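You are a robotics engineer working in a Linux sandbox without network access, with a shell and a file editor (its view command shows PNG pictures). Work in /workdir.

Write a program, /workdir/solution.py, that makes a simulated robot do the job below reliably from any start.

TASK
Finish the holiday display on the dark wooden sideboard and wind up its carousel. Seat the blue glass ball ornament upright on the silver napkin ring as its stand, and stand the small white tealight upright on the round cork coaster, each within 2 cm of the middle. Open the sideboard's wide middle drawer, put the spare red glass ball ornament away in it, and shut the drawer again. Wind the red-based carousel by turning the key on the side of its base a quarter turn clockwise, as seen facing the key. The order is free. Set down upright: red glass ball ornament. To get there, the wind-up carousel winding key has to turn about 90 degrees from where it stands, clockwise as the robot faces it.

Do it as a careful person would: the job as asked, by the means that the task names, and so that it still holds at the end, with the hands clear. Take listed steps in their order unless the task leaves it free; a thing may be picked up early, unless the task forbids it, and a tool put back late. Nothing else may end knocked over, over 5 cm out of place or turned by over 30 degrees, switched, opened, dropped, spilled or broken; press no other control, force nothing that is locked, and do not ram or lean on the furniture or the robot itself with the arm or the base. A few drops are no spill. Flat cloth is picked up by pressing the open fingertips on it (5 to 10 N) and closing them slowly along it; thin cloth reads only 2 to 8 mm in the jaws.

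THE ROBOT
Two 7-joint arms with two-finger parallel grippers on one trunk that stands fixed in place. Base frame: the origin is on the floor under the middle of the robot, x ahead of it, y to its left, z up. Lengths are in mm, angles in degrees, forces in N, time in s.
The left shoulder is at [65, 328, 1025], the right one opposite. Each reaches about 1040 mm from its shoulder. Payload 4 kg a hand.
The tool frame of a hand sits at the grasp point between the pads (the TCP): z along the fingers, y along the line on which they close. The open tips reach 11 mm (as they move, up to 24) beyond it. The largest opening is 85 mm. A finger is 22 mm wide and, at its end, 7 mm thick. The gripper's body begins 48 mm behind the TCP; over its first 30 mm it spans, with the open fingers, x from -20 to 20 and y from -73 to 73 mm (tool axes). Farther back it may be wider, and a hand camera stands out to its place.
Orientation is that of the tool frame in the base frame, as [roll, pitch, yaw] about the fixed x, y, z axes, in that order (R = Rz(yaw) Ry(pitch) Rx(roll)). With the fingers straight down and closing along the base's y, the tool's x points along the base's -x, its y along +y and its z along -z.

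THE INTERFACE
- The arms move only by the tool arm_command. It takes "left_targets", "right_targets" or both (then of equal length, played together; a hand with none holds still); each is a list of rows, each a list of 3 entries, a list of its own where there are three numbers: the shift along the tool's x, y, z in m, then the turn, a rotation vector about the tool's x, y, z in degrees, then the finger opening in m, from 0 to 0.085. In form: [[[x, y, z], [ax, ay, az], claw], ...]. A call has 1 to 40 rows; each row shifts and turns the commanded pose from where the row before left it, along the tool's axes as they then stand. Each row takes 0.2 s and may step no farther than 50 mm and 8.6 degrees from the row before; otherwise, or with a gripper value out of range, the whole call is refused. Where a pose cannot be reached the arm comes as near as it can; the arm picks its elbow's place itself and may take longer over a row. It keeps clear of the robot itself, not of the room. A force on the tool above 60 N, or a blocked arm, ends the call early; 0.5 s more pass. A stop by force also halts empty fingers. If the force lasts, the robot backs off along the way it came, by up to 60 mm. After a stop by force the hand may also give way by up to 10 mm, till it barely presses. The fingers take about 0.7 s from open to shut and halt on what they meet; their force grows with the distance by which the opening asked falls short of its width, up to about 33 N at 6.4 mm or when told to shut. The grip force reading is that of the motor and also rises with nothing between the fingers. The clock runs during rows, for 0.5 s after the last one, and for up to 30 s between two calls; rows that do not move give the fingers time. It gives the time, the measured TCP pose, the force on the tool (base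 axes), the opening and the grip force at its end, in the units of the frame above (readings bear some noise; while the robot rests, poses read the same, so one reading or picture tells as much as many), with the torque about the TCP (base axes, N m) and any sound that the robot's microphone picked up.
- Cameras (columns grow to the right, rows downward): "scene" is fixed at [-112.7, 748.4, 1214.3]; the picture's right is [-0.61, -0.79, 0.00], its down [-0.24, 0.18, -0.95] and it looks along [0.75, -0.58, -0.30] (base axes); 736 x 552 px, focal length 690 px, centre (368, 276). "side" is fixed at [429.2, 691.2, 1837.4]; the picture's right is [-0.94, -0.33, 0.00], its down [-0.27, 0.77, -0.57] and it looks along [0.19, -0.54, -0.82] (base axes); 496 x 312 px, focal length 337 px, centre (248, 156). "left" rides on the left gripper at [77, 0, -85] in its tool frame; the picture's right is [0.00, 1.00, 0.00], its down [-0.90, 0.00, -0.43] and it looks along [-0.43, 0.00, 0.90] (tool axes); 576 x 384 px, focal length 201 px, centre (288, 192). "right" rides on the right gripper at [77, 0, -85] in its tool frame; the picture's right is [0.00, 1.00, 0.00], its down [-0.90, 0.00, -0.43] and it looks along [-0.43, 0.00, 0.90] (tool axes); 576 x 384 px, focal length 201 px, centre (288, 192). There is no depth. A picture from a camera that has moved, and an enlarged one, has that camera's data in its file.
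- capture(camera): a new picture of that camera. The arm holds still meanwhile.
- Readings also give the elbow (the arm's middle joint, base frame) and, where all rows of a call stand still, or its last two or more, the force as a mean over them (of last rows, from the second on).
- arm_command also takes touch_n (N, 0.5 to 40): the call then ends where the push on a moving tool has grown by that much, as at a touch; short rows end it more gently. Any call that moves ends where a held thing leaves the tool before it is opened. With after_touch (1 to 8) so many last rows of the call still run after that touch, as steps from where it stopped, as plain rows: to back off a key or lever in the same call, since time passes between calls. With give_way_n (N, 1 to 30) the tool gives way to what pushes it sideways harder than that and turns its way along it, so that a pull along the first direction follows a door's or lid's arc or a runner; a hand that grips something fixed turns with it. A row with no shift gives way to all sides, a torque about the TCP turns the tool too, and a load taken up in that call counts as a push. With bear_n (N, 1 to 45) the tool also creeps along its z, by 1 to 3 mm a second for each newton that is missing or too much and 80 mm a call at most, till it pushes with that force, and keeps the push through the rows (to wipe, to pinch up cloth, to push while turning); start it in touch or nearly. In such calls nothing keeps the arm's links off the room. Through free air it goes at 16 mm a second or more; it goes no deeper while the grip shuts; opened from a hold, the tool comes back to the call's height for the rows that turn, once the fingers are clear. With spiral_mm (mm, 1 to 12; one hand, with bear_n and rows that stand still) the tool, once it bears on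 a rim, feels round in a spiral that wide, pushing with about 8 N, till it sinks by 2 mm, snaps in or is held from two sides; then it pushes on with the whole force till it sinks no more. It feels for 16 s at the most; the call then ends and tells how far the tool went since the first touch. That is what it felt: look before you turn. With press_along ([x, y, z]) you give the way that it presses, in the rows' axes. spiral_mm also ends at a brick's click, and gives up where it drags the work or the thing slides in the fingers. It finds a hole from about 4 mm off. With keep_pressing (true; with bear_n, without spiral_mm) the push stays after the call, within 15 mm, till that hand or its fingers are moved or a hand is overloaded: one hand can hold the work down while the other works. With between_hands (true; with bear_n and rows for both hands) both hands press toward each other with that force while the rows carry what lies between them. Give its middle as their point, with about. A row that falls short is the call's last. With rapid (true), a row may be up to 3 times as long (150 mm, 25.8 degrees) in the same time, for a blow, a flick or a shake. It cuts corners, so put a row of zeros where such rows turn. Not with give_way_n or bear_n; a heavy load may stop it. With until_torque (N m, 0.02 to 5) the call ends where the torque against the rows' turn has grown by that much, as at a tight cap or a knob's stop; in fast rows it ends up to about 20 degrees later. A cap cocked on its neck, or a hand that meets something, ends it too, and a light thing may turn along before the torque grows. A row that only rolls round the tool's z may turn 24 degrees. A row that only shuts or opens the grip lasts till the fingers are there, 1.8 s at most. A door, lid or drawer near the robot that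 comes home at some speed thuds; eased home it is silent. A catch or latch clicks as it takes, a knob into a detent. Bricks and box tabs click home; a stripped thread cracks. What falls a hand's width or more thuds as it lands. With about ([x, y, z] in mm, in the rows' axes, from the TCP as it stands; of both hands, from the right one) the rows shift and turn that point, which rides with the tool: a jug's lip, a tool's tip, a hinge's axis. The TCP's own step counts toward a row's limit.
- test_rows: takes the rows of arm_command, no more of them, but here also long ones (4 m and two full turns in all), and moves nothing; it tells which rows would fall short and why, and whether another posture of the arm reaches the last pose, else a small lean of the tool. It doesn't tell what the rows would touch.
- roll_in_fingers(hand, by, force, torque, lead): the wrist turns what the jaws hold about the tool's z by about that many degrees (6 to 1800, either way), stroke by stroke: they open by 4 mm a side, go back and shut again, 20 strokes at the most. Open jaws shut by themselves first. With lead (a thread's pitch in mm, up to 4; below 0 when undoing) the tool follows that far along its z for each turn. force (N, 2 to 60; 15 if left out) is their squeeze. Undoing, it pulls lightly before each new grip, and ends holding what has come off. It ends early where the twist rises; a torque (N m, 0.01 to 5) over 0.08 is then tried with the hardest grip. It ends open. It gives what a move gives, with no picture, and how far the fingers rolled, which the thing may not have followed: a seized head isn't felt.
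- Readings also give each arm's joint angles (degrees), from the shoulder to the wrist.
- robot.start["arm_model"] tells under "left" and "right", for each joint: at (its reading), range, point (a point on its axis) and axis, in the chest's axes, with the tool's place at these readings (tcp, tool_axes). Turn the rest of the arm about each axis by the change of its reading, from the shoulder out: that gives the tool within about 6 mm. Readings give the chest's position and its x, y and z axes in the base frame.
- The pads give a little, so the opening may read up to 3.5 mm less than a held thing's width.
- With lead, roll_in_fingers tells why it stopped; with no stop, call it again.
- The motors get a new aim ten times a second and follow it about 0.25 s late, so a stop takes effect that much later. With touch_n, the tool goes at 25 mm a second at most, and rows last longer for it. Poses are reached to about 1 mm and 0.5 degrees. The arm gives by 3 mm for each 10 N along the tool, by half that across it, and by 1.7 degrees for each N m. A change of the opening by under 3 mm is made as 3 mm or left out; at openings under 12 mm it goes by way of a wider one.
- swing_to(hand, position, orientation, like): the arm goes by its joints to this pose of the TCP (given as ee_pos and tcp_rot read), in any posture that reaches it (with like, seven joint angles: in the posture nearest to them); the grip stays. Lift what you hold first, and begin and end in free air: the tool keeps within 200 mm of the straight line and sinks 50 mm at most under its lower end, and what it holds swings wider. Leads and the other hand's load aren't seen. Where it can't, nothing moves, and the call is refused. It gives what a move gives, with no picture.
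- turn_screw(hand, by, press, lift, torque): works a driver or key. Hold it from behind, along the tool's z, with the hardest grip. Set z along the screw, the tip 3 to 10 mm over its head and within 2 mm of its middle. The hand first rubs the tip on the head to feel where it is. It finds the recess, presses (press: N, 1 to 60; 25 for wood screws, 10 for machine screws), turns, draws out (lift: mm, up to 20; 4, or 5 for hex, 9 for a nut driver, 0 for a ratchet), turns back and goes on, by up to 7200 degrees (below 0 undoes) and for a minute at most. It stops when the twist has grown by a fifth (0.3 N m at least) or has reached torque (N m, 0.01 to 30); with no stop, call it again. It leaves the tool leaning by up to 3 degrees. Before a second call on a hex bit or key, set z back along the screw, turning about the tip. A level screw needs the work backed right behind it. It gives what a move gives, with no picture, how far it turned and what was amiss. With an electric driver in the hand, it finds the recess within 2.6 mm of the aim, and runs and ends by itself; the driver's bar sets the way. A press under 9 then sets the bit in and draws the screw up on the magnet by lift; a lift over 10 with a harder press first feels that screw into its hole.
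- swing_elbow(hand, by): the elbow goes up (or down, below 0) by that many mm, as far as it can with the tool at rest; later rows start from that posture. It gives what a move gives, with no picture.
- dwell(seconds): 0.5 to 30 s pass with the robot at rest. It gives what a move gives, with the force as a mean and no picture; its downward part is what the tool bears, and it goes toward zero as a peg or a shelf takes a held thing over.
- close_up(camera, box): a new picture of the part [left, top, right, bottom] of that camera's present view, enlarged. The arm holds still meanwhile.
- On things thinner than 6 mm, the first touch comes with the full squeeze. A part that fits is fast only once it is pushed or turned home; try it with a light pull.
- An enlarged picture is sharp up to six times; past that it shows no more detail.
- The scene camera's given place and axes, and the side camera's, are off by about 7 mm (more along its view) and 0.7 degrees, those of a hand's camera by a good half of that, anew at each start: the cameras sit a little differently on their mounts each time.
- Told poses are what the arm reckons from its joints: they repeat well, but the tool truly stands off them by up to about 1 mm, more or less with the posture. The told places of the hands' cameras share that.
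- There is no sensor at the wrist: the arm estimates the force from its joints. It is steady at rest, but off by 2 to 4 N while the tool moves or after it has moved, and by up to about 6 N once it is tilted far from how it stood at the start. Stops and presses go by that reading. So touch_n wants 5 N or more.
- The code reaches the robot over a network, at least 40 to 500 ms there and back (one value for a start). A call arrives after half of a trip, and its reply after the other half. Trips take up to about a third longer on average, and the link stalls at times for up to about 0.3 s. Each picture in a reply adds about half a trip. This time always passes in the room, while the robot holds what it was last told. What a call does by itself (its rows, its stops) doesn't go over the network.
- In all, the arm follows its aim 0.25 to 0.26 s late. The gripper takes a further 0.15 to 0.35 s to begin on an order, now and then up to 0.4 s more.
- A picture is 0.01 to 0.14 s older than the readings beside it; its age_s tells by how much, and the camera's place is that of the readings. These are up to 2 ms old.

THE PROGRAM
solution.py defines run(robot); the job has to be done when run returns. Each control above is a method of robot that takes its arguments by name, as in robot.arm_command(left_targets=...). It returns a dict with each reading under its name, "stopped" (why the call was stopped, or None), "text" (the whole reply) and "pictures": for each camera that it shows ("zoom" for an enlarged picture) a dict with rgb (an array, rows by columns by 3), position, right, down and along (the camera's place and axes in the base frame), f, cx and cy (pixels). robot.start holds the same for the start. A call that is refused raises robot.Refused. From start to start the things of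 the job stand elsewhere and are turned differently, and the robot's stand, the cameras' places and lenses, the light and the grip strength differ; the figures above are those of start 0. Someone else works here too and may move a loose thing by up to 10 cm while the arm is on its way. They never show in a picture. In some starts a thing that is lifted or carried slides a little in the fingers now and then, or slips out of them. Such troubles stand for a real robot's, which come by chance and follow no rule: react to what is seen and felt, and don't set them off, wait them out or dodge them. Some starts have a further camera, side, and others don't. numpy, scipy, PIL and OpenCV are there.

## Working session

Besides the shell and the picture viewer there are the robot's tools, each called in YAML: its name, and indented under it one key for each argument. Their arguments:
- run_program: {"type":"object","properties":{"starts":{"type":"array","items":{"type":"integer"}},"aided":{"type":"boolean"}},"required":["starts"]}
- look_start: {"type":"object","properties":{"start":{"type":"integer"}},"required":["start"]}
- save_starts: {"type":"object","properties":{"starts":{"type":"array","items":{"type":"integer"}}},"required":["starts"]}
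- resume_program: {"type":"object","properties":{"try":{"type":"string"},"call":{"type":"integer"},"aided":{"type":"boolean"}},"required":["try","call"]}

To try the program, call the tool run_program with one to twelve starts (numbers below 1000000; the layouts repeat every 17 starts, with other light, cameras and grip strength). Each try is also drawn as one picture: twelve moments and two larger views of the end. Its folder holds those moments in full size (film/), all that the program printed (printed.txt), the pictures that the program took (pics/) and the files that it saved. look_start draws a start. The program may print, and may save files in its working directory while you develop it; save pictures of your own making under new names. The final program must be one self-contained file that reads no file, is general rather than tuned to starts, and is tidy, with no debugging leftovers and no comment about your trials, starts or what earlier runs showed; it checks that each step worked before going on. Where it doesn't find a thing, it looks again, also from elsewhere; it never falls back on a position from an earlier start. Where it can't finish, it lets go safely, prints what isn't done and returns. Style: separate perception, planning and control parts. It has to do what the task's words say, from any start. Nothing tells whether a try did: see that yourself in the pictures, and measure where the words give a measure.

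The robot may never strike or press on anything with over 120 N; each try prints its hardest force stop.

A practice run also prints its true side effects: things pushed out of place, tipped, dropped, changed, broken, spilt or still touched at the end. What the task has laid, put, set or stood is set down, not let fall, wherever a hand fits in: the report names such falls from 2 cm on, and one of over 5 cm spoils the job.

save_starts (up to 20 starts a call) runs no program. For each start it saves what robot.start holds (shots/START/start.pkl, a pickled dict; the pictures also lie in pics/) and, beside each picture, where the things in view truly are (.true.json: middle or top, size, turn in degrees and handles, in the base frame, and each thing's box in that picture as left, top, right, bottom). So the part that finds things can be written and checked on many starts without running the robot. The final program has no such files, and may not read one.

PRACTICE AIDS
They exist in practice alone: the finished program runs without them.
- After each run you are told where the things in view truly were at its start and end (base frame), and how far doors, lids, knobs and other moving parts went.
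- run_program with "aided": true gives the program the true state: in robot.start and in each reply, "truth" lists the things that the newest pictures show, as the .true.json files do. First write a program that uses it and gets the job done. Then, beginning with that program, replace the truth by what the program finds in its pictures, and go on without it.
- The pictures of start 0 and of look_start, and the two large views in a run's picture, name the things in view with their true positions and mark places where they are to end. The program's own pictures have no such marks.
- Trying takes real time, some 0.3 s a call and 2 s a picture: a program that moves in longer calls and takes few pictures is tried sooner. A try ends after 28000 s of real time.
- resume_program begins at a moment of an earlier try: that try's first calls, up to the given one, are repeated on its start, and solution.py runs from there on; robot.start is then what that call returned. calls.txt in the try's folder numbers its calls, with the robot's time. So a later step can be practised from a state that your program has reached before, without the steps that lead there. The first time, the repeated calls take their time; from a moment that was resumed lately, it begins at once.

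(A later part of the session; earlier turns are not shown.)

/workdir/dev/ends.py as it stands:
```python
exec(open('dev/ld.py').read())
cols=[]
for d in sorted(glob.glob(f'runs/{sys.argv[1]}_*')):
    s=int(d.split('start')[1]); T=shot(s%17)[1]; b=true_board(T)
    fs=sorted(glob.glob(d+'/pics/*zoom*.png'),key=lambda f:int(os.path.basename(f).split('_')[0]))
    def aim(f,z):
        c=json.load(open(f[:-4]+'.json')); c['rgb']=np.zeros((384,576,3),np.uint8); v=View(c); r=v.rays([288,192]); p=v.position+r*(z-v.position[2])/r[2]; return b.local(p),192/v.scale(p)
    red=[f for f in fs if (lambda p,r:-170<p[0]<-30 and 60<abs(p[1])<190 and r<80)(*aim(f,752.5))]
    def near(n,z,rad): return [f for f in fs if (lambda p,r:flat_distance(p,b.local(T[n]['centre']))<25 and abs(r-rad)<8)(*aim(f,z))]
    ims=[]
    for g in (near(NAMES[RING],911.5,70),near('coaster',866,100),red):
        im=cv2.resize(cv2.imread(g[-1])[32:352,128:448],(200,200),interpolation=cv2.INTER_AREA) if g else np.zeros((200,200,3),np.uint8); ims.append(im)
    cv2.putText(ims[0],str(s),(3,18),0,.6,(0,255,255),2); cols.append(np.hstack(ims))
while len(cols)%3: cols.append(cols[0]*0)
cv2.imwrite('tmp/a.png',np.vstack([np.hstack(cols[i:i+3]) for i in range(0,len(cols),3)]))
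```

View /workdir/tmp/a.png

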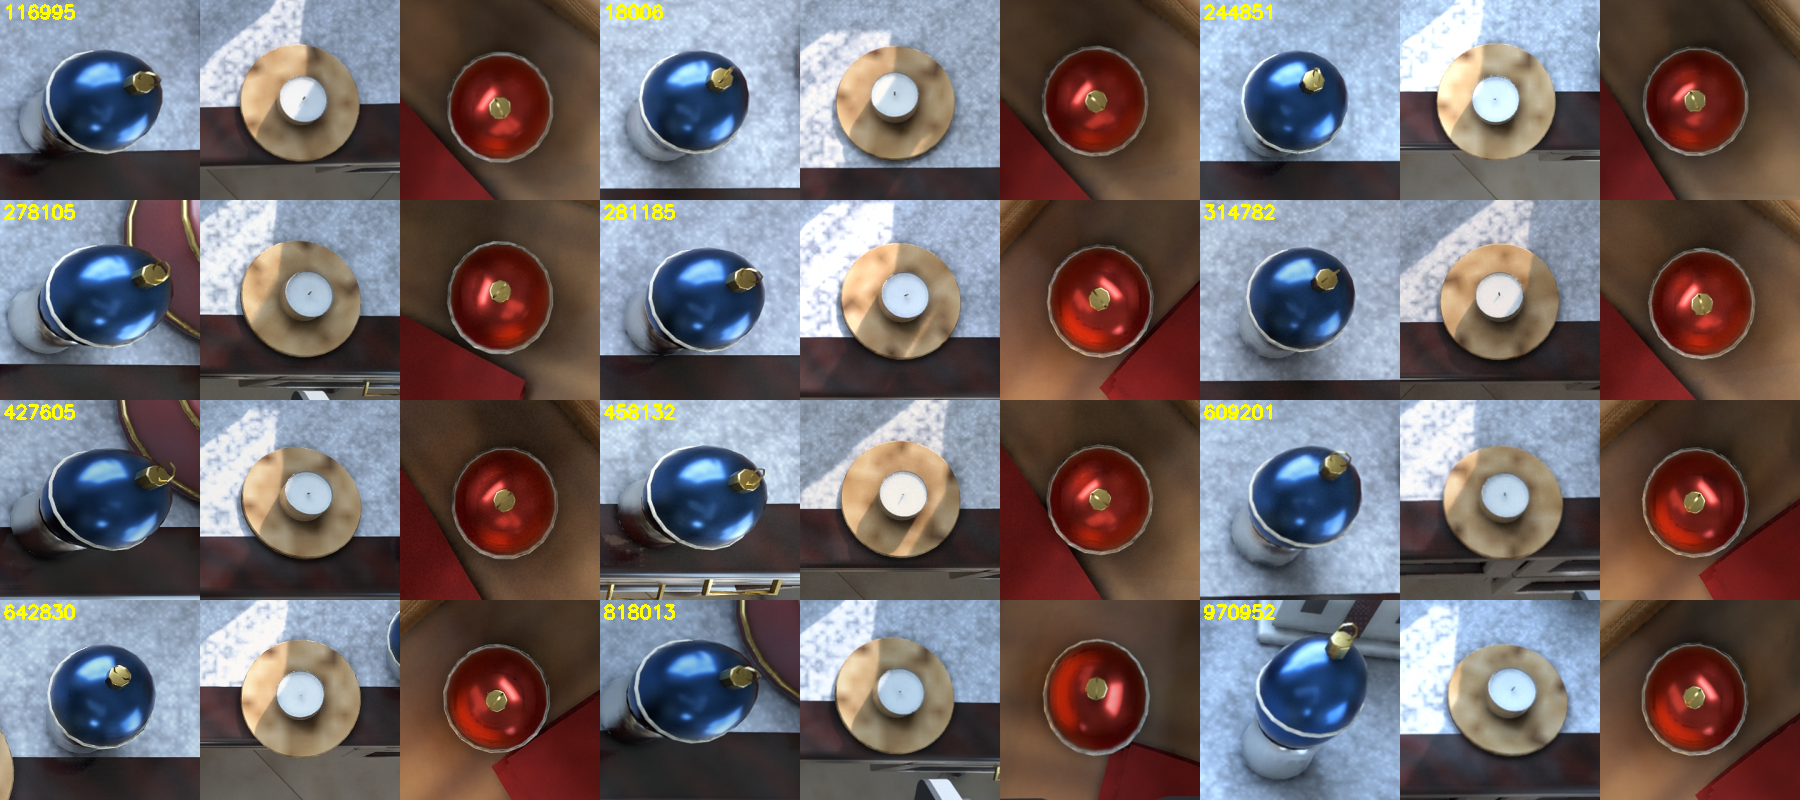

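run_program:
  starts: [206257,969848,856506,437285,181211,224986,604156,979501,758589,700524,231541,205791]

```text
start 206257: the program ran to its end; ended at 309 s after 183 calls; force stops 0; side effects: none; picture: runs/024_start206257/film.png
truly, at the start (base frame, mm): lowboy middle drawer middle [802.0, 325.0, 749.0], slid to 0.0 (shut 0.0, open 320.0); blue glass ornament middle [853.0, 246.0, 892.0], turned 115.0 degrees; sterling napkin ring middle [859.0, 40.0, 874.0], turned -171.0 degrees; tealight middle [694.0, 237.0, 868.0], turned 51.0 degrees; coaster middle [730.0, 128.0, 863.0], turned -20.0 degrees; red glass ornament middle [808.0, 345.0, 892.0], turned 20.0 degrees; wind-up carousel winding key middle [668.0, -183.0, 892.0], turned to 0.1 degrees (shut 0.0, open 360.0); wind-up carousel platform middle [770.0, -170.0, 997.0], turned to -0.0 degrees (shut 0.0, open 360.0)
truly, at the end (base frame, mm): lowboy middle drawer middle [802.0, 325.0, 749.0], slid to 0.0 (shut 0.0, open 320.0); blue glass ornament middle [860.0, 40.0, 915.0], turned 104.0 degrees; sterling napkin ring middle [860.0, 40.0, 874.0], turned -171.0 degrees; tealight middle [729.0, 128.0, 874.0], turned 31.0 degrees; coaster middle [730.0, 128.0, 863.0], turned -20.0 degrees; red glass ornament middle [809.0, 195.0, 755.0], turned 0.0 degrees; wind-up carousel winding key middle [668.0, -168.0, 879.0], turned to 83.6 degrees (shut 0.0, open 360.0)
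truly, parts that move: lowboy middle drawer slides from 0 (shut) to 320 (open) mm: 0 at the start, 0 to 235.8 on the way, 0 at the end; wind-up carousel winding key turns from 0 (shut) to 360 (open) degrees: 0.1 at the start, 0.1 to 83.6 on the way, 83.6 at the end; wind-up carousel platform turns from 0 (shut) to 360 (open) degrees: -0 at the start, -0 to 203.1 on the way, 203.1 at the end; lowboy upper right drawer slides from 0 (shut) to 320 (open) mm: 0 at the start, 0 to 0 on the way, 0 at the end; lowboy lower right drawer slides from 0 (shut) to 320 (open) mm: 0 at the start, 0 to 0 on the way, 0 at the end
The job is done.

start 969848: the program ran to its end; ended at 311 s after 179 calls; force stops 0; side effects: none; picture: runs/024_start969848/film.png
truly, at the start (base frame, mm): lowboy middle drawer middle [852.0, 275.0, 749.0], slid to 0.0 (shut 0.0, open 320.0); blue glass ornament middle [914.0, -5.0, 892.0], turned -111.0 degrees; sterling napkin ring middle [770.0, -74.0, 874.0], turned 180.0 degrees; tealight middle [817.0, 209.0, 868.0], turned 168.0 degrees; coaster middle [745.0, 57.0, 863.0], turned 117.0 degrees; red glass ornament middle [897.0, 165.0, 892.0], turned 69.0 degrees; wind-up carousel winding key middle [718.0, -233.0, 892.0], turned to 0.1 degrees (shut 0.0, open 360.0)
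truly, at the end (base frame, mm): lowboy middle drawer middle [852.0, 275.0, 749.0], slid to 0.0 (shut 0.0, open 320.0); blue glass ornament middle [770.0, -75.0, 915.0], turned -91.0 degrees; sterling napkin ring middle [771.0, -75.0, 874.0], turned -180.0 degrees; tealight middle [743.0, 56.0, 874.0], turned 166.0 degrees; coaster middle [745.0, 57.0, 863.0], turned 117.0 degrees; red glass ornament middle [864.0, 144.0, 755.0], turned 40.0 degrees; wind-up carousel winding key middle [718.0, -219.0, 879.0], turned to 89.2 degrees (shut 0.0, open 360.0)
truly, parts that move: lowboy middle drawer slides from 0 (shut) to 320 (open) mm: 0 at the start, 0 to 239.8 on the way, 0 at the end; wind-up carousel winding key turns from 0 (shut) to 360 (open) degrees: 0.1 at the start, 0.1 to 89.2 on the way, 89.2 at the end; lowboy upper right drawer slides from 0 (shut) to 320 (open) mm: 0 at the start, 0 to 0 on the way, 0 at the end; wind-up carousel platform turns from 0 (shut) to 360 (open) degrees: -0 at the start, -0 to 226.1 on the way, 226.1 at the end; lowboy lower right drawer slides from 0 (shut) to 320 (open) mm: 0 at the start, 0 to 0 on the way, 0 at the end
The job is done.

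start 856506: the program ran to its end; ended at 300 s after 181 calls; force stops 0; side effects: none; picture: runs/024_start856506/film.png
truly, at the start (base frame, mm): lowboy middle drawer middle [852.0, 275.0, 749.0], slid to 0.0 (shut 0.0, open 320.0); blue glass ornament middle [856.0, -35.0, 892.0], turned -159.0 degrees; sterling napkin ring middle [759.0, -56.0, 874.0], turned 61.0 degrees; tealight middle [837.0, 115.0, 868.0], turned 100.0 degrees; coaster middle [738.0, 90.0, 863.0], turned 180.0 degrees; red glass ornament middle [851.0, 235.0, 892.0], turned -45.0 degrees; wind-up carousel winding key middle [718.0, -233.0, 892.0], turned to 0.1 degrees (shut 0.0, open 360.0)
truly, at the end (base frame, mm): lowboy middle drawer middle [852.0, 275.0, 749.0], slid to 0.0 (shut 0.0, open 320.0); blue glass ornament middle [760.0, -55.0, 915.0], turned -159.0 degrees; sterling napkin ring middle [760.0, -55.0, 874.0], turned 61.0 degrees; tealight middle [738.0, 90.0, 874.0], turned 90.0 degrees; coaster middle [738.0, 90.0, 863.0], turned 180.0 degrees; red glass ornament middle [863.0, 145.0, 755.0], turned -54.0 degrees; wind-up carousel winding key middle [718.0, -217.0, 879.0], turned to 87.5 degrees (shut 0.0, open 360.0)
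truly, parts that move: lowboy middle drawer slides from 0 (shut) to 320 (open) mm: 0 at the start, 0 to 239.7 on the way, 0 at the end; wind-up carousel winding key turns from 0 (shut) to 360 (open) degrees: 0.1 at the start, 0.1 to 87.5 on the way, 87.5 at the end; lowboy upper right drawer slides from 0 (shut) to 320 (open) mm: 0 at the start, 0 to 0 on the way, 0 at the end; wind-up carousel platform turns from 0 (shut) to 360 (open) degrees: -0 at the start, -0 to 230.4 on the way, 230.4 at the end; lowboy lower right drawer slides from 0 (shut) to 320 (open) mm: 0 at the start, 0 to 0 on the way, 0 at the end
The job is done.

start 437285: the program ran to its end; ended at 333 s after 179 calls; force stops 0; side effects: none; picture: runs/024_start437285/film.png
truly, at the start (base frame, mm): lowboy middle drawer middle [902.0, 275.0, 749.0], slid to 0.0 (shut 0.0, open 320.0); blue glass ornament middle [979.0, 231.0, 892.0], turned 79.0 degrees; sterling napkin ring middle [844.0, -8.0, 874.0], turned -26.0 degrees; tealight middle [963.0, 72.0, 868.0], turned -147.0 degrees; coaster middle [796.0, 123.0, 863.0], turned 71.0 degrees; red glass ornament middle [900.0, 248.0, 892.0], turned 179.0 degrees; wind-up carousel winding key middle [768.0, -233.0, 892.0], turned to 0.1 degrees (shut 0.0, open 360.0)
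truly, at the end (base frame, mm): lowboy middle drawer middle [902.0, 275.0, 749.0], slid to 0.0 (shut 0.0, open 320.0); blue glass ornament middle [846.0, -8.0, 915.0], turned 69.0 degrees; sterling napkin ring middle [846.0, -8.0, 874.0], turned -26.0 degrees; tealight middle [796.0, 123.0, 874.0], turned -147.0 degrees; coaster middle [796.0, 123.0, 863.0], turned 71.0 degrees; red glass ornament middle [903.0, 416.0, 755.0], turned -141.0 degrees; wind-up carousel winding key middle [768.0, -218.0, 879.0], turned to 89.5 degrees (shut 0.0, open 360.0)
truly, parts that move: lowboy middle drawer slides from 0 (shut) to 320 (open) mm: 0 at the start, 0 to 239.3 on the way, 0 at the end; wind-up carousel winding key turns from 0 (shut) to 360 (open) degrees: 0.1 at the start, 0.1 to 89.5 on the way, 89.5 at the end; lowboy upper right drawer slides from 0 (shut) to 320 (open) mm: 0 at the start, 0 to 0 on the way, 0 at the end; wind-up carousel platform turns from 0 (shut) to 360 (open) degrees: -0 at the start, -0 to 217.8 on the way, 217.8 at the end; lowboy lower right drawer slides from 0 (shut) to 320 (open) mm: 0 at the start, 0 to 0 on the way, 0 at the end; lowboy upper left drawer slides from 0 (shut) to 320 (open) mm: 0 at the start, 0 to 0 on the way, 0 at the end; lowboy lower left drawer slides from 0 (shut) to 320 (open) mm: 0 at the start, 0 to 0 on the way, 0 at the end
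The job is done.

start 181211: the program ran to its end; ended at 309 s after 181 calls; force stops 0; side effects: none; picture: runs/024_start181211/film.png
truly, at the start (base frame, mm): lowboy middle drawer middle [802.0, 325.0, 749.0], slid to 0.0 (shut 0.0, open 320.0); blue glass ornament middle [695.0, 43.0, 892.0], turned 8.0 degrees; sterling napkin ring middle [767.0, 4.0, 874.0], turned -81.0 degrees; tealight middle [902.0, 341.0, 868.0], turned 41.0 degrees; coaster middle [720.0, 160.0, 863.0], turned -154.0 degrees; red glass ornament middle [764.0, 292.0, 892.0], turned -76.0 degrees; wind-up carousel winding key middle [668.0, -183.0, 892.0], turned to 0.1 degrees (shut 0.0, open 360.0); wind-up carousel platform middle [770.0, -170.0, 997.0], turned to -0.0 degrees (shut 0.0, open 360.0)
truly, at the end (base frame, mm): lowboy middle drawer middle [802.0, 325.0, 749.0], slid to 0.0 (shut 0.0, open 320.0); blue glass ornament middle [766.0, 4.0, 915.0], turned 8.0 degrees; sterling napkin ring middle [766.0, 4.0, 874.0], turned -81.0 degrees; tealight middle [720.0, 160.0, 874.0], turned 21.0 degrees; coaster middle [720.0, 160.0, 863.0], turned -154.0 degrees; red glass ornament middle [810.0, 195.0, 755.0], turned -95.0 degrees; wind-up carousel winding key middle [668.0, -169.0, 879.0], turned to 86.7 degrees (shut 0.0, open 360.0)
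truly, parts that move: lowboy middle drawer slides from 0 (shut) to 320 (open) mm: 0 at the start, 0 to 235.7 on the way, 0 at the end; wind-up carousel winding key turns from 0 (shut) to 360 (open) degrees: 0.1 at the start, 0.1 to 86.7 on the way, 86.7 at the end; wind-up carousel platform turns from 0 (shut) to 360 (open) degrees: -0 at the start, -0 to 225.4 on the way, 225.4 at the end; lowboy upper right drawer slides from 0 (shut) to 320 (open) mm: 0 at the start, 0 to 0 on the way, 0 at the end; lowboy lower right drawer slides from 0 (shut) to 320 (open) mm: 0 at the start, 0 to 0 on the way, 0 at the end
The job is done.

start 224986: the program ran to its end; ended at 388 s after 198 calls; force stops 0; side effects: none; picture: runs/024_start224986/film.png
truly, at the start (base frame, mm): lowboy middle drawer middle [802.0, 325.0, 749.0], slid to 0.0 (shut 0.0, open 320.0); blue glass ornament middle [695.0, 43.0, 892.0], turned 8.0 degrees; sterling napkin ring middle [767.0, 4.0, 874.0], turned -81.0 degrees; tealight middle [902.0, 341.0, 868.0], turned 41.0 degrees; coaster middle [720.0, 160.0, 863.0], turned -154.0 degrees; red glass ornament middle [764.0, 292.0, 892.0], turned -76.0 degrees; wind-up carousel winding key middle [668.0, -183.0, 892.0], turned to 0.1 degrees (shut 0.0, open 360.0); wind-up carousel platform middle [770.0, -170.0, 997.0], turned to -0.0 degrees (shut 0.0, open 360.0); wind-up carousel middle [770.0, -170.0, 887.0], turned -90.0 degrees; village fir tree middle [776.0, 464.0, 905.0], turned 180.0 degrees
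truly, at the end (base frame, mm): lowboy middle drawer middle [802.0, 325.0, 749.0], slid to 0.0 (shut 0.0, open 320.0); blue glass ornament middle [768.0, 5.0, 915.0], turned 9.0 degrees; sterling napkin ring middle [768.0, 5.0, 874.0], turned -81.0 degrees; tealight middle [719.0, 161.0, 874.0], turned 30.0 degrees; coaster middle [720.0, 160.0, 863.0], turned -154.0 degrees; red glass ornament middle [799.0, 186.0, 755.0], turned -96.0 degrees; wind-up carousel winding key middle [668.0, -168.0, 879.0], turned to 88.9 degrees (shut 0.0, open 360.0)
truly, parts that move: lowboy middle drawer slides from 0 (shut) to 320 (open) mm: 0 at the start, 0 to 237.8 on the way, 0 at the end; wind-up carousel winding key turns from 0 (shut) to 360 (open) degrees: 0.1 at the start, 0.1 to 88.9 on the way, 88.9 at the end; wind-up carousel platform turns from 0 (shut) to 360 (open) degrees: -0 at the start, -0 to 214.1 on the way, 214.1 at the end; lowboy upper right drawer slides from 0 (shut) to 320 (open) mm: 0 at the start, 0 to 0 on the way, 0 at the end; lowboy lower right drawer slides from 0 (shut) to 320 (open) mm: 0 at the start, 0 to 0 on the way, 0 at the end
While trying to seat the blue ornament on the ring: the blue ornament is no longer where it was seen.
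The job is done.

start 604156: the program ran to its end; ended at 294 s after 179 calls; force stops 0; side effects: none; picture: runs/024_start604156/film.png
truly, at the start (base frame, mm): lowboy middle drawer middle [852.0, 375.0, 749.0], slid to 0.0 (shut 0.0, open 320.0); blue glass ornament middle [906.0, 123.0, 892.0], turned 123.0 degrees; sterling napkin ring middle [776.0, 66.0, 874.0], turned -173.0 degrees; tealight middle [805.0, 354.0, 868.0], turned -1.0 degrees; coaster middle [757.0, 210.0, 863.0], turned -74.0 degrees; red glass ornament middle [735.0, 377.0, 892.0], turned 178.0 degrees; wind-up carousel winding key middle [718.0, -133.0, 892.0], turned to 0.1 degrees (shut 0.0, open 360.0)
truly, at the end (base frame, mm): lowboy middle drawer middle [852.0, 375.0, 749.0], slid to 0.0 (shut 0.0, open 320.0); blue glass ornament middle [777.0, 66.0, 915.0], turned 123.0 degrees; sterling napkin ring middle [777.0, 66.0, 874.0], turned -173.0 degrees; tealight middle [757.0, 210.0, 874.0], turned -1.0 degrees; coaster middle [758.0, 210.0, 863.0], turned -74.0 degrees; red glass ornament middle [852.0, 234.0, 755.0], turned 151.0 degrees; wind-up carousel winding key middle [718.0, -119.0, 879.0], turned to 90.8 degrees (shut 0.0, open 360.0)
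truly, parts that move: lowboy middle drawer slides from 0 (shut) to 320 (open) mm: 0 at the start, 0 to 238.9 on the way, 0 at the end; wind-up carousel winding key turns from 0 (shut) to 360 (open) degrees: 0.1 at the start, 0.1 to 90.8 on the way, 90.8 at the end; wind-up carousel platform turns from 0 (shut) to 360 (open) degrees: -0 at the start, -0 to 223.8 on the way, 223.8 at the end; lowboy upper right drawer slides from 0 (shut) to 320 (open) mm: 0 at the start, 0 to 0 on the way, 0 at the end; lowboy lower right drawer slides from 0 (shut) to 320 (open) mm: 0 at the start, 0 to 0 on the way, 0 at the end
The job is done.

start 979501: the program ran to its end; ended at 299 s after 176 calls; force stops 0; side effects: none; picture: runs/024_start979501/film.png
truly, at the start (base frame, mm): lowboy middle drawer middle [852.0, 275.0, 749.0], slid to 0.0 (shut 0.0, open 320.0); blue glass ornament middle [856.0, -35.0, 892.0], turned -159.0 degrees; sterling napkin ring middle [759.0, -56.0, 874.0], turned 61.0 degrees; tealight middle [837.0, 115.0, 868.0], turned 100.0 degrees; coaster middle [738.0, 90.0, 863.0], turned 180.0 degrees; red glass ornament middle [851.0, 235.0, 892.0], turned -45.0 degrees; wind-up carousel winding key middle [718.0, -233.0, 892.0], turned to 0.1 degrees (shut 0.0, open 360.0)
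truly, at the end (base frame, mm): lowboy middle drawer middle [852.0, 275.0, 749.0], slid to 0.0 (shut 0.0, open 320.0); blue glass ornament middle [759.0, -56.0, 915.0], turned -178.0 degrees; sterling napkin ring middle [759.0, -56.0, 874.0], turned 61.0 degrees; tealight middle [737.0, 89.0, 874.0], turned 91.0 degrees; coaster middle [738.0, 90.0, 863.0], turned 180.0 degrees; red glass ornament middle [863.0, 144.0, 755.0], turned -55.0 degrees; wind-up carousel winding key middle [718.0, -220.0, 879.0], turned to 87.2 degrees (shut 0.0, open 360.0)
truly, parts that move: lowboy middle drawer slides from 0 (shut) to 320 (open) mm: 0 at the start, 0 to 240.1 on the way, 0 at the end; wind-up carousel winding key turns from 0 (shut) to 360 (open) degrees: 0.1 at the start, 0.1 to 87.2 on the way, 87.2 at the end; wind-up carousel platform turns from 0 (shut) to 360 (open) degrees: -0 at the start, -0 to 212.6 on the way, 212.6 at the end; lowboy upper right drawer slides from 0 (shut) to 320 (open) mm: 0 at the start, 0 to 0 on the way, 0 at the end; lowboy lower right drawer slides from 0 (shut) to 320 (open) mm: 0 at the start, 0 to 0 on the way, 0 at the end
The job is done.

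start 758589: the program ran to its end; ended at 321 s after 177 calls; force stops 0; side effects: none; picture: runs/024_start758589/film.png
truly, at the start (base frame, mm): lowboy middle drawer middle [852.0, 275.0, 749.0], slid to 0.0 (shut 0.0, open 320.0); blue glass ornament middle [914.0, -5.0, 892.0], turned -111.0 degrees; sterling napkin ring middle [770.0, -74.0, 874.0], turned 180.0 degrees; tealight middle [817.0, 209.0, 868.0], turned 168.0 degrees; coaster middle [745.0, 57.0, 863.0], turned 117.0 degrees; red glass ornament middle [897.0, 165.0, 892.0], turned 69.0 degrees; wind-up carousel winding key middle [718.0, -233.0, 892.0], turned to 0.1 degrees (shut 0.0, open 360.0); wind-up carousel platform middle [820.0, -220.0, 997.0], turned to -0.0 degrees (shut 0.0, open 360.0)
truly, at the end (base frame, mm): lowboy middle drawer middle [852.0, 275.0, 749.0], slid to 0.0 (shut 0.0, open 320.0); blue glass ornament middle [770.0, -74.0, 915.0], turned -91.0 degrees; sterling napkin ring middle [770.0, -74.0, 874.0], turned 180.0 degrees; tealight middle [745.0, 56.0, 874.0], turned 167.0 degrees; coaster middle [745.0, 57.0, 863.0], turned 117.0 degrees; red glass ornament middle [869.0, 142.0, 755.0], turned 49.0 degrees; wind-up carousel winding key middle [718.0, -219.0, 879.0], turned to 87.8 degrees (shut 0.0, open 360.0)
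truly, parts that move: lowboy middle drawer slides from 0 (shut) to 320 (open) mm: 0 at the start, 0 to 242.7 on the way, 0 at the end; wind-up carousel winding key turns from 0 (shut) to 360 (open) degrees: 0.1 at the start, 0.1 to 87.8 on the way, 87.8 at the end; wind-up carousel platform turns from 0 (shut) to 360 (open) degrees: -0 at the start, -0 to 224.7 on the way, 224.7 at the end; lowboy upper right drawer slides from 0 (shut) to 320 (open) mm: 0 at the start, 0 to 0 on the way, 0 at the end; lowboy lower right drawer slides from 0 (shut) to 320 (open) mm: 0 at the start, 0 to 0 on the way, 0 at the end
The job is done.

start 700524: the program ran to its end; ended at 320 s after 185 calls; force stops 0; side effects: none; picture: runs/024_start700524/film.png
truly, at the start (base frame, mm): lowboy middle drawer middle [852.0, 275.0, 749.0], slid to 0.0 (shut 0.0, open 320.0); blue glass ornament middle [919.0, 55.0, 892.0], turned 33.0 degrees; sterling napkin ring middle [762.0, -9.0, 874.0], turned 103.0 degrees; tealight middle [751.0, 420.0, 868.0], turned -107.0 degrees; coaster middle [771.0, 104.0, 863.0], turned -45.0 degrees; red glass ornament middle [856.0, 329.0, 892.0], turned 88.0 degrees; wind-up carousel winding key middle [718.0, -233.0, 892.0], turned to 0.1 degrees (shut 0.0, open 360.0)
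truly, at the end (base frame, mm): lowboy middle drawer middle [852.0, 275.0, 749.0], slid to 0.0 (shut 0.0, open 320.0); blue glass ornament middle [762.0, -10.0, 915.0], turned 53.0 degrees; sterling napkin ring middle [762.0, -10.0, 874.0], turned 103.0 degrees; tealight middle [771.0, 103.0, 874.0], turned -107.0 degrees; coaster middle [771.0, 104.0, 863.0], turned -45.0 degrees; red glass ornament middle [861.0, 414.0, 755.0], turned 77.0 degrees; wind-up carousel winding key middle [718.0, -217.0, 879.0], turned to 90.2 degrees (shut 0.0, open 360.0)
truly, parts that move: lowboy middle drawer slides from 0 (shut) to 320 (open) mm: 0 at the start, 0 to 239.2 on the way, 0 at the end; wind-up carousel winding key turns from 0 (shut) to 360 (open) degrees: 0.1 at the start, 0.1 to 90.2 on the way, 90.2 at the end; lowboy upper right drawer slides from 0 (shut) to 320 (open) mm: 0 at the start, 0 to 0 on the way, 0 at the end; wind-up carousel platform turns from 0 (shut) to 360 (open) degrees: -0 at the start, -0 to 242.4 on the way, 242.4 at the end; lowboy lower right drawer slides from 0 (shut) to 320 (open) mm: 0 at the start, 0 to 0 on the way, 0 at the end; lowboy upper left drawer slides from 0 (shut) to 320 (open) mm: 0 at the start, 0 to 0 on the way, 0 at the end; lowboy lower left drawer slides from 0 (shut) to 320 (open) mm: 0 at the start, 0 to 0 on the way, 0 at the end
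The job is done.

start 231541: the program ran to its end; ended at 400 s after 182 calls; force stops 0; side effects: none; picture: runs/024_start231541/film.png
truly, at the start (base frame, mm): lowboy middle drawer middle [852.0, 275.0, 749.0], slid to 0.0 (shut 0.0, open 320.0); blue glass ornament middle [863.0, 6.0, 892.0], turned -136.0 degrees; sterling napkin ring middle [759.0, -35.0, 874.0], turned -7.0 degrees; tealight middle [842.0, 329.0, 868.0], turned -25.0 degrees; coaster middle [742.0, 110.0, 863.0], turned -162.0 degrees; red glass ornament middle [874.0, 218.0, 892.0], turned -19.0 degrees; wind-up carousel winding key middle [718.0, -233.0, 892.0], turned to 0.1 degrees (shut 0.0, open 360.0)
truly, at the end (base frame, mm): lowboy middle drawer middle [852.0, 275.0, 749.0], slid to 0.0 (shut 0.0, open 320.0); blue glass ornament middle [760.0, -35.0, 915.0], turned -126.0 degrees; sterling napkin ring middle [760.0, -35.0, 874.0], turned -7.0 degrees; tealight middle [742.0, 109.0, 874.0], turned -44.0 degrees; coaster middle [742.0, 110.0, 863.0], turned -162.0 degrees; red glass ornament middle [853.0, 415.0, 755.0], turned 21.0 degrees; wind-up carousel winding key middle [718.0, -217.0, 879.0], turned to 89.6 degrees (shut 0.0, open 360.0)
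truly, parts that move: lowboy middle drawer slides from 0 (shut) to 320 (open) mm: 0 at the start, 0 to 239.8 on the way, 0 at the end; wind-up carousel winding key turns from 0 (shut) to 360 (open) degrees: 0.1 at the start, 0.1 to 89.6 on the way, 89.6 at the end; lowboy upper right drawer slides from 0 (shut) to 320 (open) mm: 0 at the start, 0 to 0 on the way, 0 at the end; wind-up carousel platform turns from 0 (shut) to 360 (open) degrees: -0 at the start, -0 to 238.3 on the way, 238.3 at the end; lowboy lower right drawer slides from 0 (shut) to 320 (open) mm: 0 at the start, 0 to 0 on the way, 0 at the end; lowboy upper left drawer slides from 0 (shut) to 320 (open) mm: 0 at the start, 0 to 0 on the way, 0 at the end
The job is done.

start 205791: the program ran to its end; ended at 323 s after 177 calls; force stops 0; side effects: none; picture: runs/024_start205791/film.png
truly, at the start (base frame, mm): lowboy middle drawer middle [802.0, 325.0, 749.0], slid to 0.0 (shut 0.0, open 320.0); blue glass ornament middle [845.0, 70.0, 892.0], turned 65.0 degrees; sterling napkin ring middle [732.0, 0.0, 874.0], turned -180.0 degrees; tealight middle [741.0, 219.0, 868.0], turned 59.0 degrees; coaster middle [687.0, 113.0, 863.0], turned -90.0 degrees; red glass ornament middle [847.0, 305.0, 892.0], turned -9.0 degrees; wind-up carousel winding key middle [668.0, -183.0, 892.0], turned to 0.1 degrees (shut 0.0, open 360.0); wind-up carousel platform middle [770.0, -170.0, 997.0], turned to -0.0 degrees (shut 0.0, open 360.0); village fir tree middle [755.0, 440.0, 905.0], turned 180.0 degrees; wind-up carousel middle [770.0, -170.0, 887.0], turned -90.0 degrees; village fir tree middle [766.0, 539.0, 895.0], turned 180.0 degrees
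truly, at the end (base frame, mm): lowboy middle drawer middle [802.0, 325.0, 749.0], slid to 0.0 (shut 0.0, open 320.0); blue glass ornament middle [733.0, 0.0, 915.0], turned 55.0 degrees; sterling napkin ring middle [733.0, 0.0, 874.0], turned -180.0 degrees; tealight middle [686.0, 113.0, 874.0], turned 38.0 degrees; coaster middle [687.0, 113.0, 863.0], turned -90.0 degrees; red glass ornament middle [810.0, 194.0, 755.0], turned -19.0 degrees; wind-up carousel winding key middle [668.0, -168.0, 879.0], turned to 94.4 degrees (shut 0.0, open 360.0)
truly, parts that move: lowboy middle drawer slides from 0 (shut) to 320 (open) mm: 0 at the start, 0 to 236 on the way, 0 at the end; wind-up carousel winding key turns from 0 (shut) to 360 (open) degrees: 0.1 at the start, 0.1 to 94.4 on the way, 94.4 at the end; wind-up carousel platform turns from 0 (shut) to 360 (open) degrees: -0 at the start, -0 to 217 on the way, 217 at the end; lowboy upper right drawer slides from 0 (shut) to 320 (open) mm: 0 at the start, 0 to 0 on the way, 0 at the end; lowboy lower right drawer slides from 0 (shut) to 320 (open) mm: 0 at the start, 0 to 0 on the way, 0 at the end
The job is done.
```

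```bash
cd /workdir && python3 dev/ends.py 024 && python3 -c "
import cv2; im=cv2.imread('tmp/a.png'); cv2.imwrite('tmp/a.png',cv2.resize(im,None,fx=.7,fy=.7,interpolation=cv2.INTER_AREA))"
```

```text
(no output)
```

View /workdir/tmp/a.png

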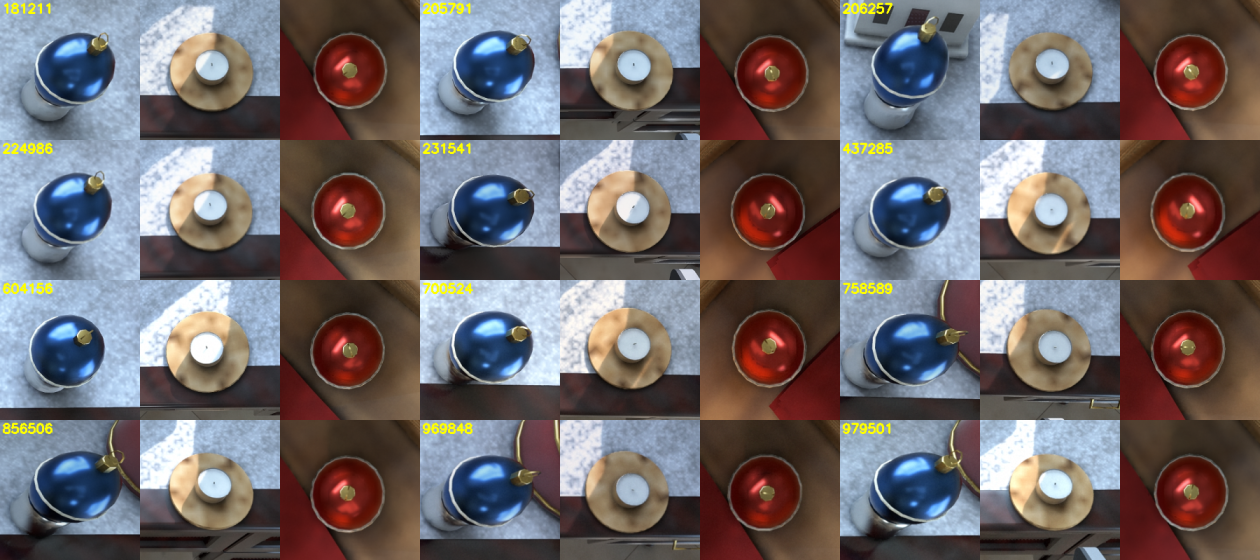

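```bash
cd /workdir && cmp solution.py tmp/solution_023.py && echo same && wc -l solution.py && python3 -m py_compile solution.py && echo compiled; grep -nE "truth|open\(|imwrite|pickle|\.save\(|np\.load|TODO|DEBUG|debug|start [0-9]|trial|earlier run" solution.py | head -20; echo ---; grep -nE "^(import|from) " solution.py; echo ---; grep -nE "^# ?[-=]{3,}|^# [A-Z]+" solution.py | head -40; echo ---; grep -n "print(" solution.py; python3 -m pyflakes solution.py 2>&1 | head
```

```text
same
1700 solution.py
compiled
---
8:import contextlib
9:import functools
10:import itertools
11:from dataclasses import dataclass, field, replace
13:import cv2
14:import numpy as np
15:from scipy import ndimage, optimize
16:from scipy.spatial import KDTree
17:from scipy.spatial.distance import cdist
18:from scipy.spatial.transform import Rotation
---
20:# ======================================================================================
21:# Shapes and sizes
22:# ======================================================================================
111:# ======================================================================================
112:# Frames and the state of the scene
113:# ======================================================================================
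226:# ======================================================================================
227:# Perception
228:# ======================================================================================
230:# ---- pictures
369:# ---- outlines: arrays of short strokes, each a pair of points
463:# ---- the loose things
585:# ---- the drawer and the carousel
663:# ======================================================================================
664:# Planning
665:# ======================================================================================
667:# ---- the robot and what is in its way
835:# ---- plans
1162:# ======================================================================================
1163:# Control
1164:# ======================================================================================
1279:# ======================================================================================
1280:# The job
1281:# ======================================================================================
1287:# Where to look over the top: how far left of the robot, and turned by how much
---
1691:            print(f"While trying to {name}: {failure}.")
1700:    print("Not done: " + "; ".join(undone) + "." if undone else "The job is done.")
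python3.13: No module named pyflakes
```

```bash
cd /workdir && sed -n 1,80p solution.py && echo ... && tail -n 130 solution.py
```

```text
"""Finish the holiday display on the sideboard and wind up its carousel.

The parts below are: shapes and sizes, the scene's state, perception, planning, control and the job.
Lengths are in mm, angles in degrees, and places in the base frame unless they are said to be
local. The local frame is the sideboard's: its origin is on the floor under the middle of the
top's front edge, x goes into the sideboard, y to the left and z up.
"""
import contextlib
import functools
import itertools
from dataclasses import dataclass, field, replace

import cv2
import numpy as np
from scipy import ndimage, optimize
from scipy.spatial import KDTree
from scipy.spatial.distance import cdist
from scipy.spatial.transform import Rotation

# ======================================================================================
# Shapes and sizes
# ======================================================================================

UP = np.array([0.0, 0.0, 1.0])

TOP = 860.0                          # height of the sideboard's top
HALF_LENGTH, FREE_DEPTH = 650.0, 395.0
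FRONT = 15.0                         # the drawer fronts stand this far behind the top's edge
PLATES = np.array([[21.5, y, z] for y, z in
                   [(0, 763), (436, 763), (-436, 763), (436, 601), (-436, 601)]])
PLATE_HALF = ((0, 27.6), (14.5, 13.6), (32, 17.6), (43.1, -0.8), (32, -17.1), (14.5, -13.6), (0, -26.6))
PULL = np.array([0.0, 0.0, 754.0])   # middle of the bar of the shut drawer's pull
DRAWER_FACE = np.array([(FRONT, -248, 670), (FRONT + 19, 248, 829)])
DRAWER_FLOOR, DRAWER_RIM, DRAWER_WALL = 723.0, 801.0, 12.0
DRAWER_FRONT, DRAWER_HALF_WIDTH = 46.0, 205.0        # bounds of the room inside it

CAROUSEL_RADIUS, CAROUSEL_HEIGHT = 72.0, 225.0
TRIMS = ((70.5, 45.5), (71.5, 10.0))     # radius and height of the gold rings round its base
KEY_LEVEL, KEY_ARM = 32.0, 16.0
HUB = ((70.0, 8.6), (80.0, 8.6))         # profiles: distance from the carousel's axis, radius
KNOB = ((86.0, 6.5), (100.3, 11.9), (120.4, 12.7), (127.6, 8.0))
CRANK = ((11, 5), (-5.5, 5), (-5.5, -5), (7, -5))        # the part of its face that the knob leaves bare
CAP_DISTANCE, BAND_RADIUS = 33.0, 30.0   # from the middle of an ornament to its brass cap and white band


@dataclass(frozen=True)
class Kind:
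    """A loose thing. Its place is that of the middle of its rims, `level` above its foot."""
    name: str
    radius: float
    height: float
    level: float
    rims: tuple
    colour: str
    ball: bool = False


RED = Kind("red ornament", 30.0, 68.0, 29.5, (29.0,), "red", ball=True)
BLUE = Kind("blue ornament", 30.0, 68.0, 29.5, (29.0,), "blue", ball=True)
TEALIGHT = Kind("tealight", 19.0, 17.0, 15.0, (18.8,), "white")
RING = Kind("napkin ring", 24.0, 28.0, 28.0, (18.5, 22.3), "grey")
COASTER = Kind("coaster", 50.0, 6.0, 6.0, (49.6,), "cork")
KINDS = (RED, BLUE, COASTER, RING, TEALIGHT)
RESTING_TILTS = np.array([0, 37, 73, 111, 135])      # an ornament lies still at these
SEAT = {RING: 22.0, COASTER: 6.0}        # height of a thing's foot on each stand
OFF_MIDDLE, OFF_UPRIGHT = 10.0, 12.0     # the most by which a thing may end beside its place, and tilted


class Failed(Exception):
    """A step did not work out; the message says what was seen or felt."""


class Refused(Failed):
    """The robot would not take a call."""


def unit(v):
    v = np.asarray(v, float)
    return v / np.linalg.norm(v, axis=-1, keepdims=True)

...

    def handle(self, kind, plans, goals, stand=None):
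        """Pick a thing up and set it down by one of some plans. If that fails on the way, put it back."""
        arm, (_, pick, _, _, put, _) = self.begin(plans)
        tilt = resting_tilt(angle_between(put.R @ pick.R.T @ self.scene.axes[kind], UP))
        try:
            self.pick_up(arm, kind, pick.R)
            R = self.approach(arm, stand, put) if stand else put.R
            goal = self.scene.seat(kind, stand) if stand else min(goals, key=lambda at: flat_distance(at, put.p))
            self.set_down(arm, goal, R, tilt)
        except (Failed, ValueError):
            if arm.load and arm.holds:
                with contextlib.suppress(Failed):
                    self.carry(arm, pick.shifted(LIFT * UP))
                self.lower(arm)
            raise
        finally:
            self.let_go(arm, kind)
        if not self.still_there(arm, kind):
            raise Failed(f"the {kind.name} is not seen where it was set down")
        return goal

    def transfer(self, kind, goals, stand=None):
        """Stand a thing upright at one of some places."""
        for _ in range(ATTEMPTS):
            if resting_tilt(self.scene.tilt(kind)) > 0:
                spots = self.planner.turning_spots(kind)
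                self.handle(kind, self.planner.rightings(kind, spots), spots)
        plans = self.planner.transfers(kind, goals, stand)
        if not plans:
            self.map_clutter()
            raise Failed(f"no room was seen for a hand to move the {kind.name}")
        goal = self.handle(kind, plans, goals, stand)
        if not self.scene.stands_at(kind, goal):
            raise Failed(f"the {kind.name} does not stand upright where it should")


class Job:
    """The steps of the task. Each one checks its own result and may be tried again."""

    def __init__(self, robot):
        self.worker = Worker(robot)
        self.scene = self.worker.scene
        self.key_goal, self.wound = None, False

    def get_bearings(self):
        self.worker.rest()
        with contextlib.suppress(Failed):
            self.worker.survey(KINDS)
        with contextlib.suppress(Failed):
            self.worker.find_carousel()
        self.worker.map_clutter()
        self.scene.board.origin = at_height(self.worker.find_pull(), 0)

    def wind_carousel(self):
        if self.wound:
            return
        key = self.worker.find_key()
        if self.key_goal is None:
            if not 60 < key.angle + QUARTER_TURN < 135:
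                raise Failed("the key stands where a finger cannot push it round")
            self.key_goal = key.angle + QUARTER_TURN
        if abs(self.key_goal - key.angle) > KEY_LEEWAY:
            self.worker.push_key(key, self.key_goal)
            key = self.worker.find_key()
        if abs(self.key_goal - key.angle) > KEY_LEEWAY:
            raise Failed(f"the key is {abs(self.key_goal - key.angle):.0f} degrees off its quarter turn")
        self.wound = True

    def open_drawer(self):
        if self.scene.opening < SHUT or self.worker.measure_opening() < OPEN_ENOUGH:
            self.worker.slide_drawer(DRAWER_TRAVEL)
            if self.worker.measure_opening() < OPEN_ENOUGH:
                raise Failed("the drawer did not open far enough")

    def stow_red(self):
        if RED not in self.worker.on_top:
            return
        self.open_drawer()
        spots, inside = self.worker.look_into_drawer()
        if not inside:
            self.worker.survey([RED])
        if not inside or self.scene.tilt(RED) > OFF_UPRIGHT:
            self.worker.transfer(RED, self.worker.planner.drawer_places(RED, spots))
        self.worker.on_top.remove(RED)
        del self.scene.places[RED]

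    def shut_drawer(self):
        if self.worker.measure_opening() > SHUT:
            self.worker.slide_drawer(0)
            if self.worker.measure_opening() > SHUT:
                raise Failed(f"the drawer stands {self.scene.opening:.0f} mm open")

    def stand_on(self, kind, stand):
        self.worker.survey([kind, stand])
        if not self.scene.stands_at(kind, self.scene.seat(kind, stand)):
            self.worker.transfer(kind, [self.scene.seat(kind, stand)], stand)

    def do(self):
        """Go through the steps twice: the second round checks that all still holds, and makes up for
        what could not be done in the first. Gives the steps that are not done."""
        steps = {"wind the carousel": self.wind_carousel,
                 "put the red ornament into the drawer": self.stow_red,
                 "shut the drawer": self.shut_drawer,
                 "stand the tealight on the coaster": lambda: self.stand_on(TEALIGHT, COASTER),
                 "seat the blue ornament on the ring": lambda: self.stand_on(BLUE, RING)}
        undone = list(steps)
        if attempt("find the way about the sideboard", self.get_bearings):
            for _ in range(2):
                undone = [name for name, step in steps.items() if not attempt(name, step)]
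        return undone + ["take the hands clear"] * (not attempt("take the hands clear", self.worker.rest))


def attempt(name, step):
    """Try a step a few times. A fit that a picture does not allow raises ValueError, and counts as a failure."""
    for _ in range(ATTEMPTS):
        try:
            step()
            return True
        except (Failed, ValueError) as failure:
            print(f"While trying to {name}: {failure}.")
    return False


def run(robot):
    try:
        undone = Job(robot).do()
    except Failed as failure:
        undone = [f"the whole job, as {failure}"]
    print("Not done: " + "; ".join(undone) + "." if undone else "The job is done.")
```

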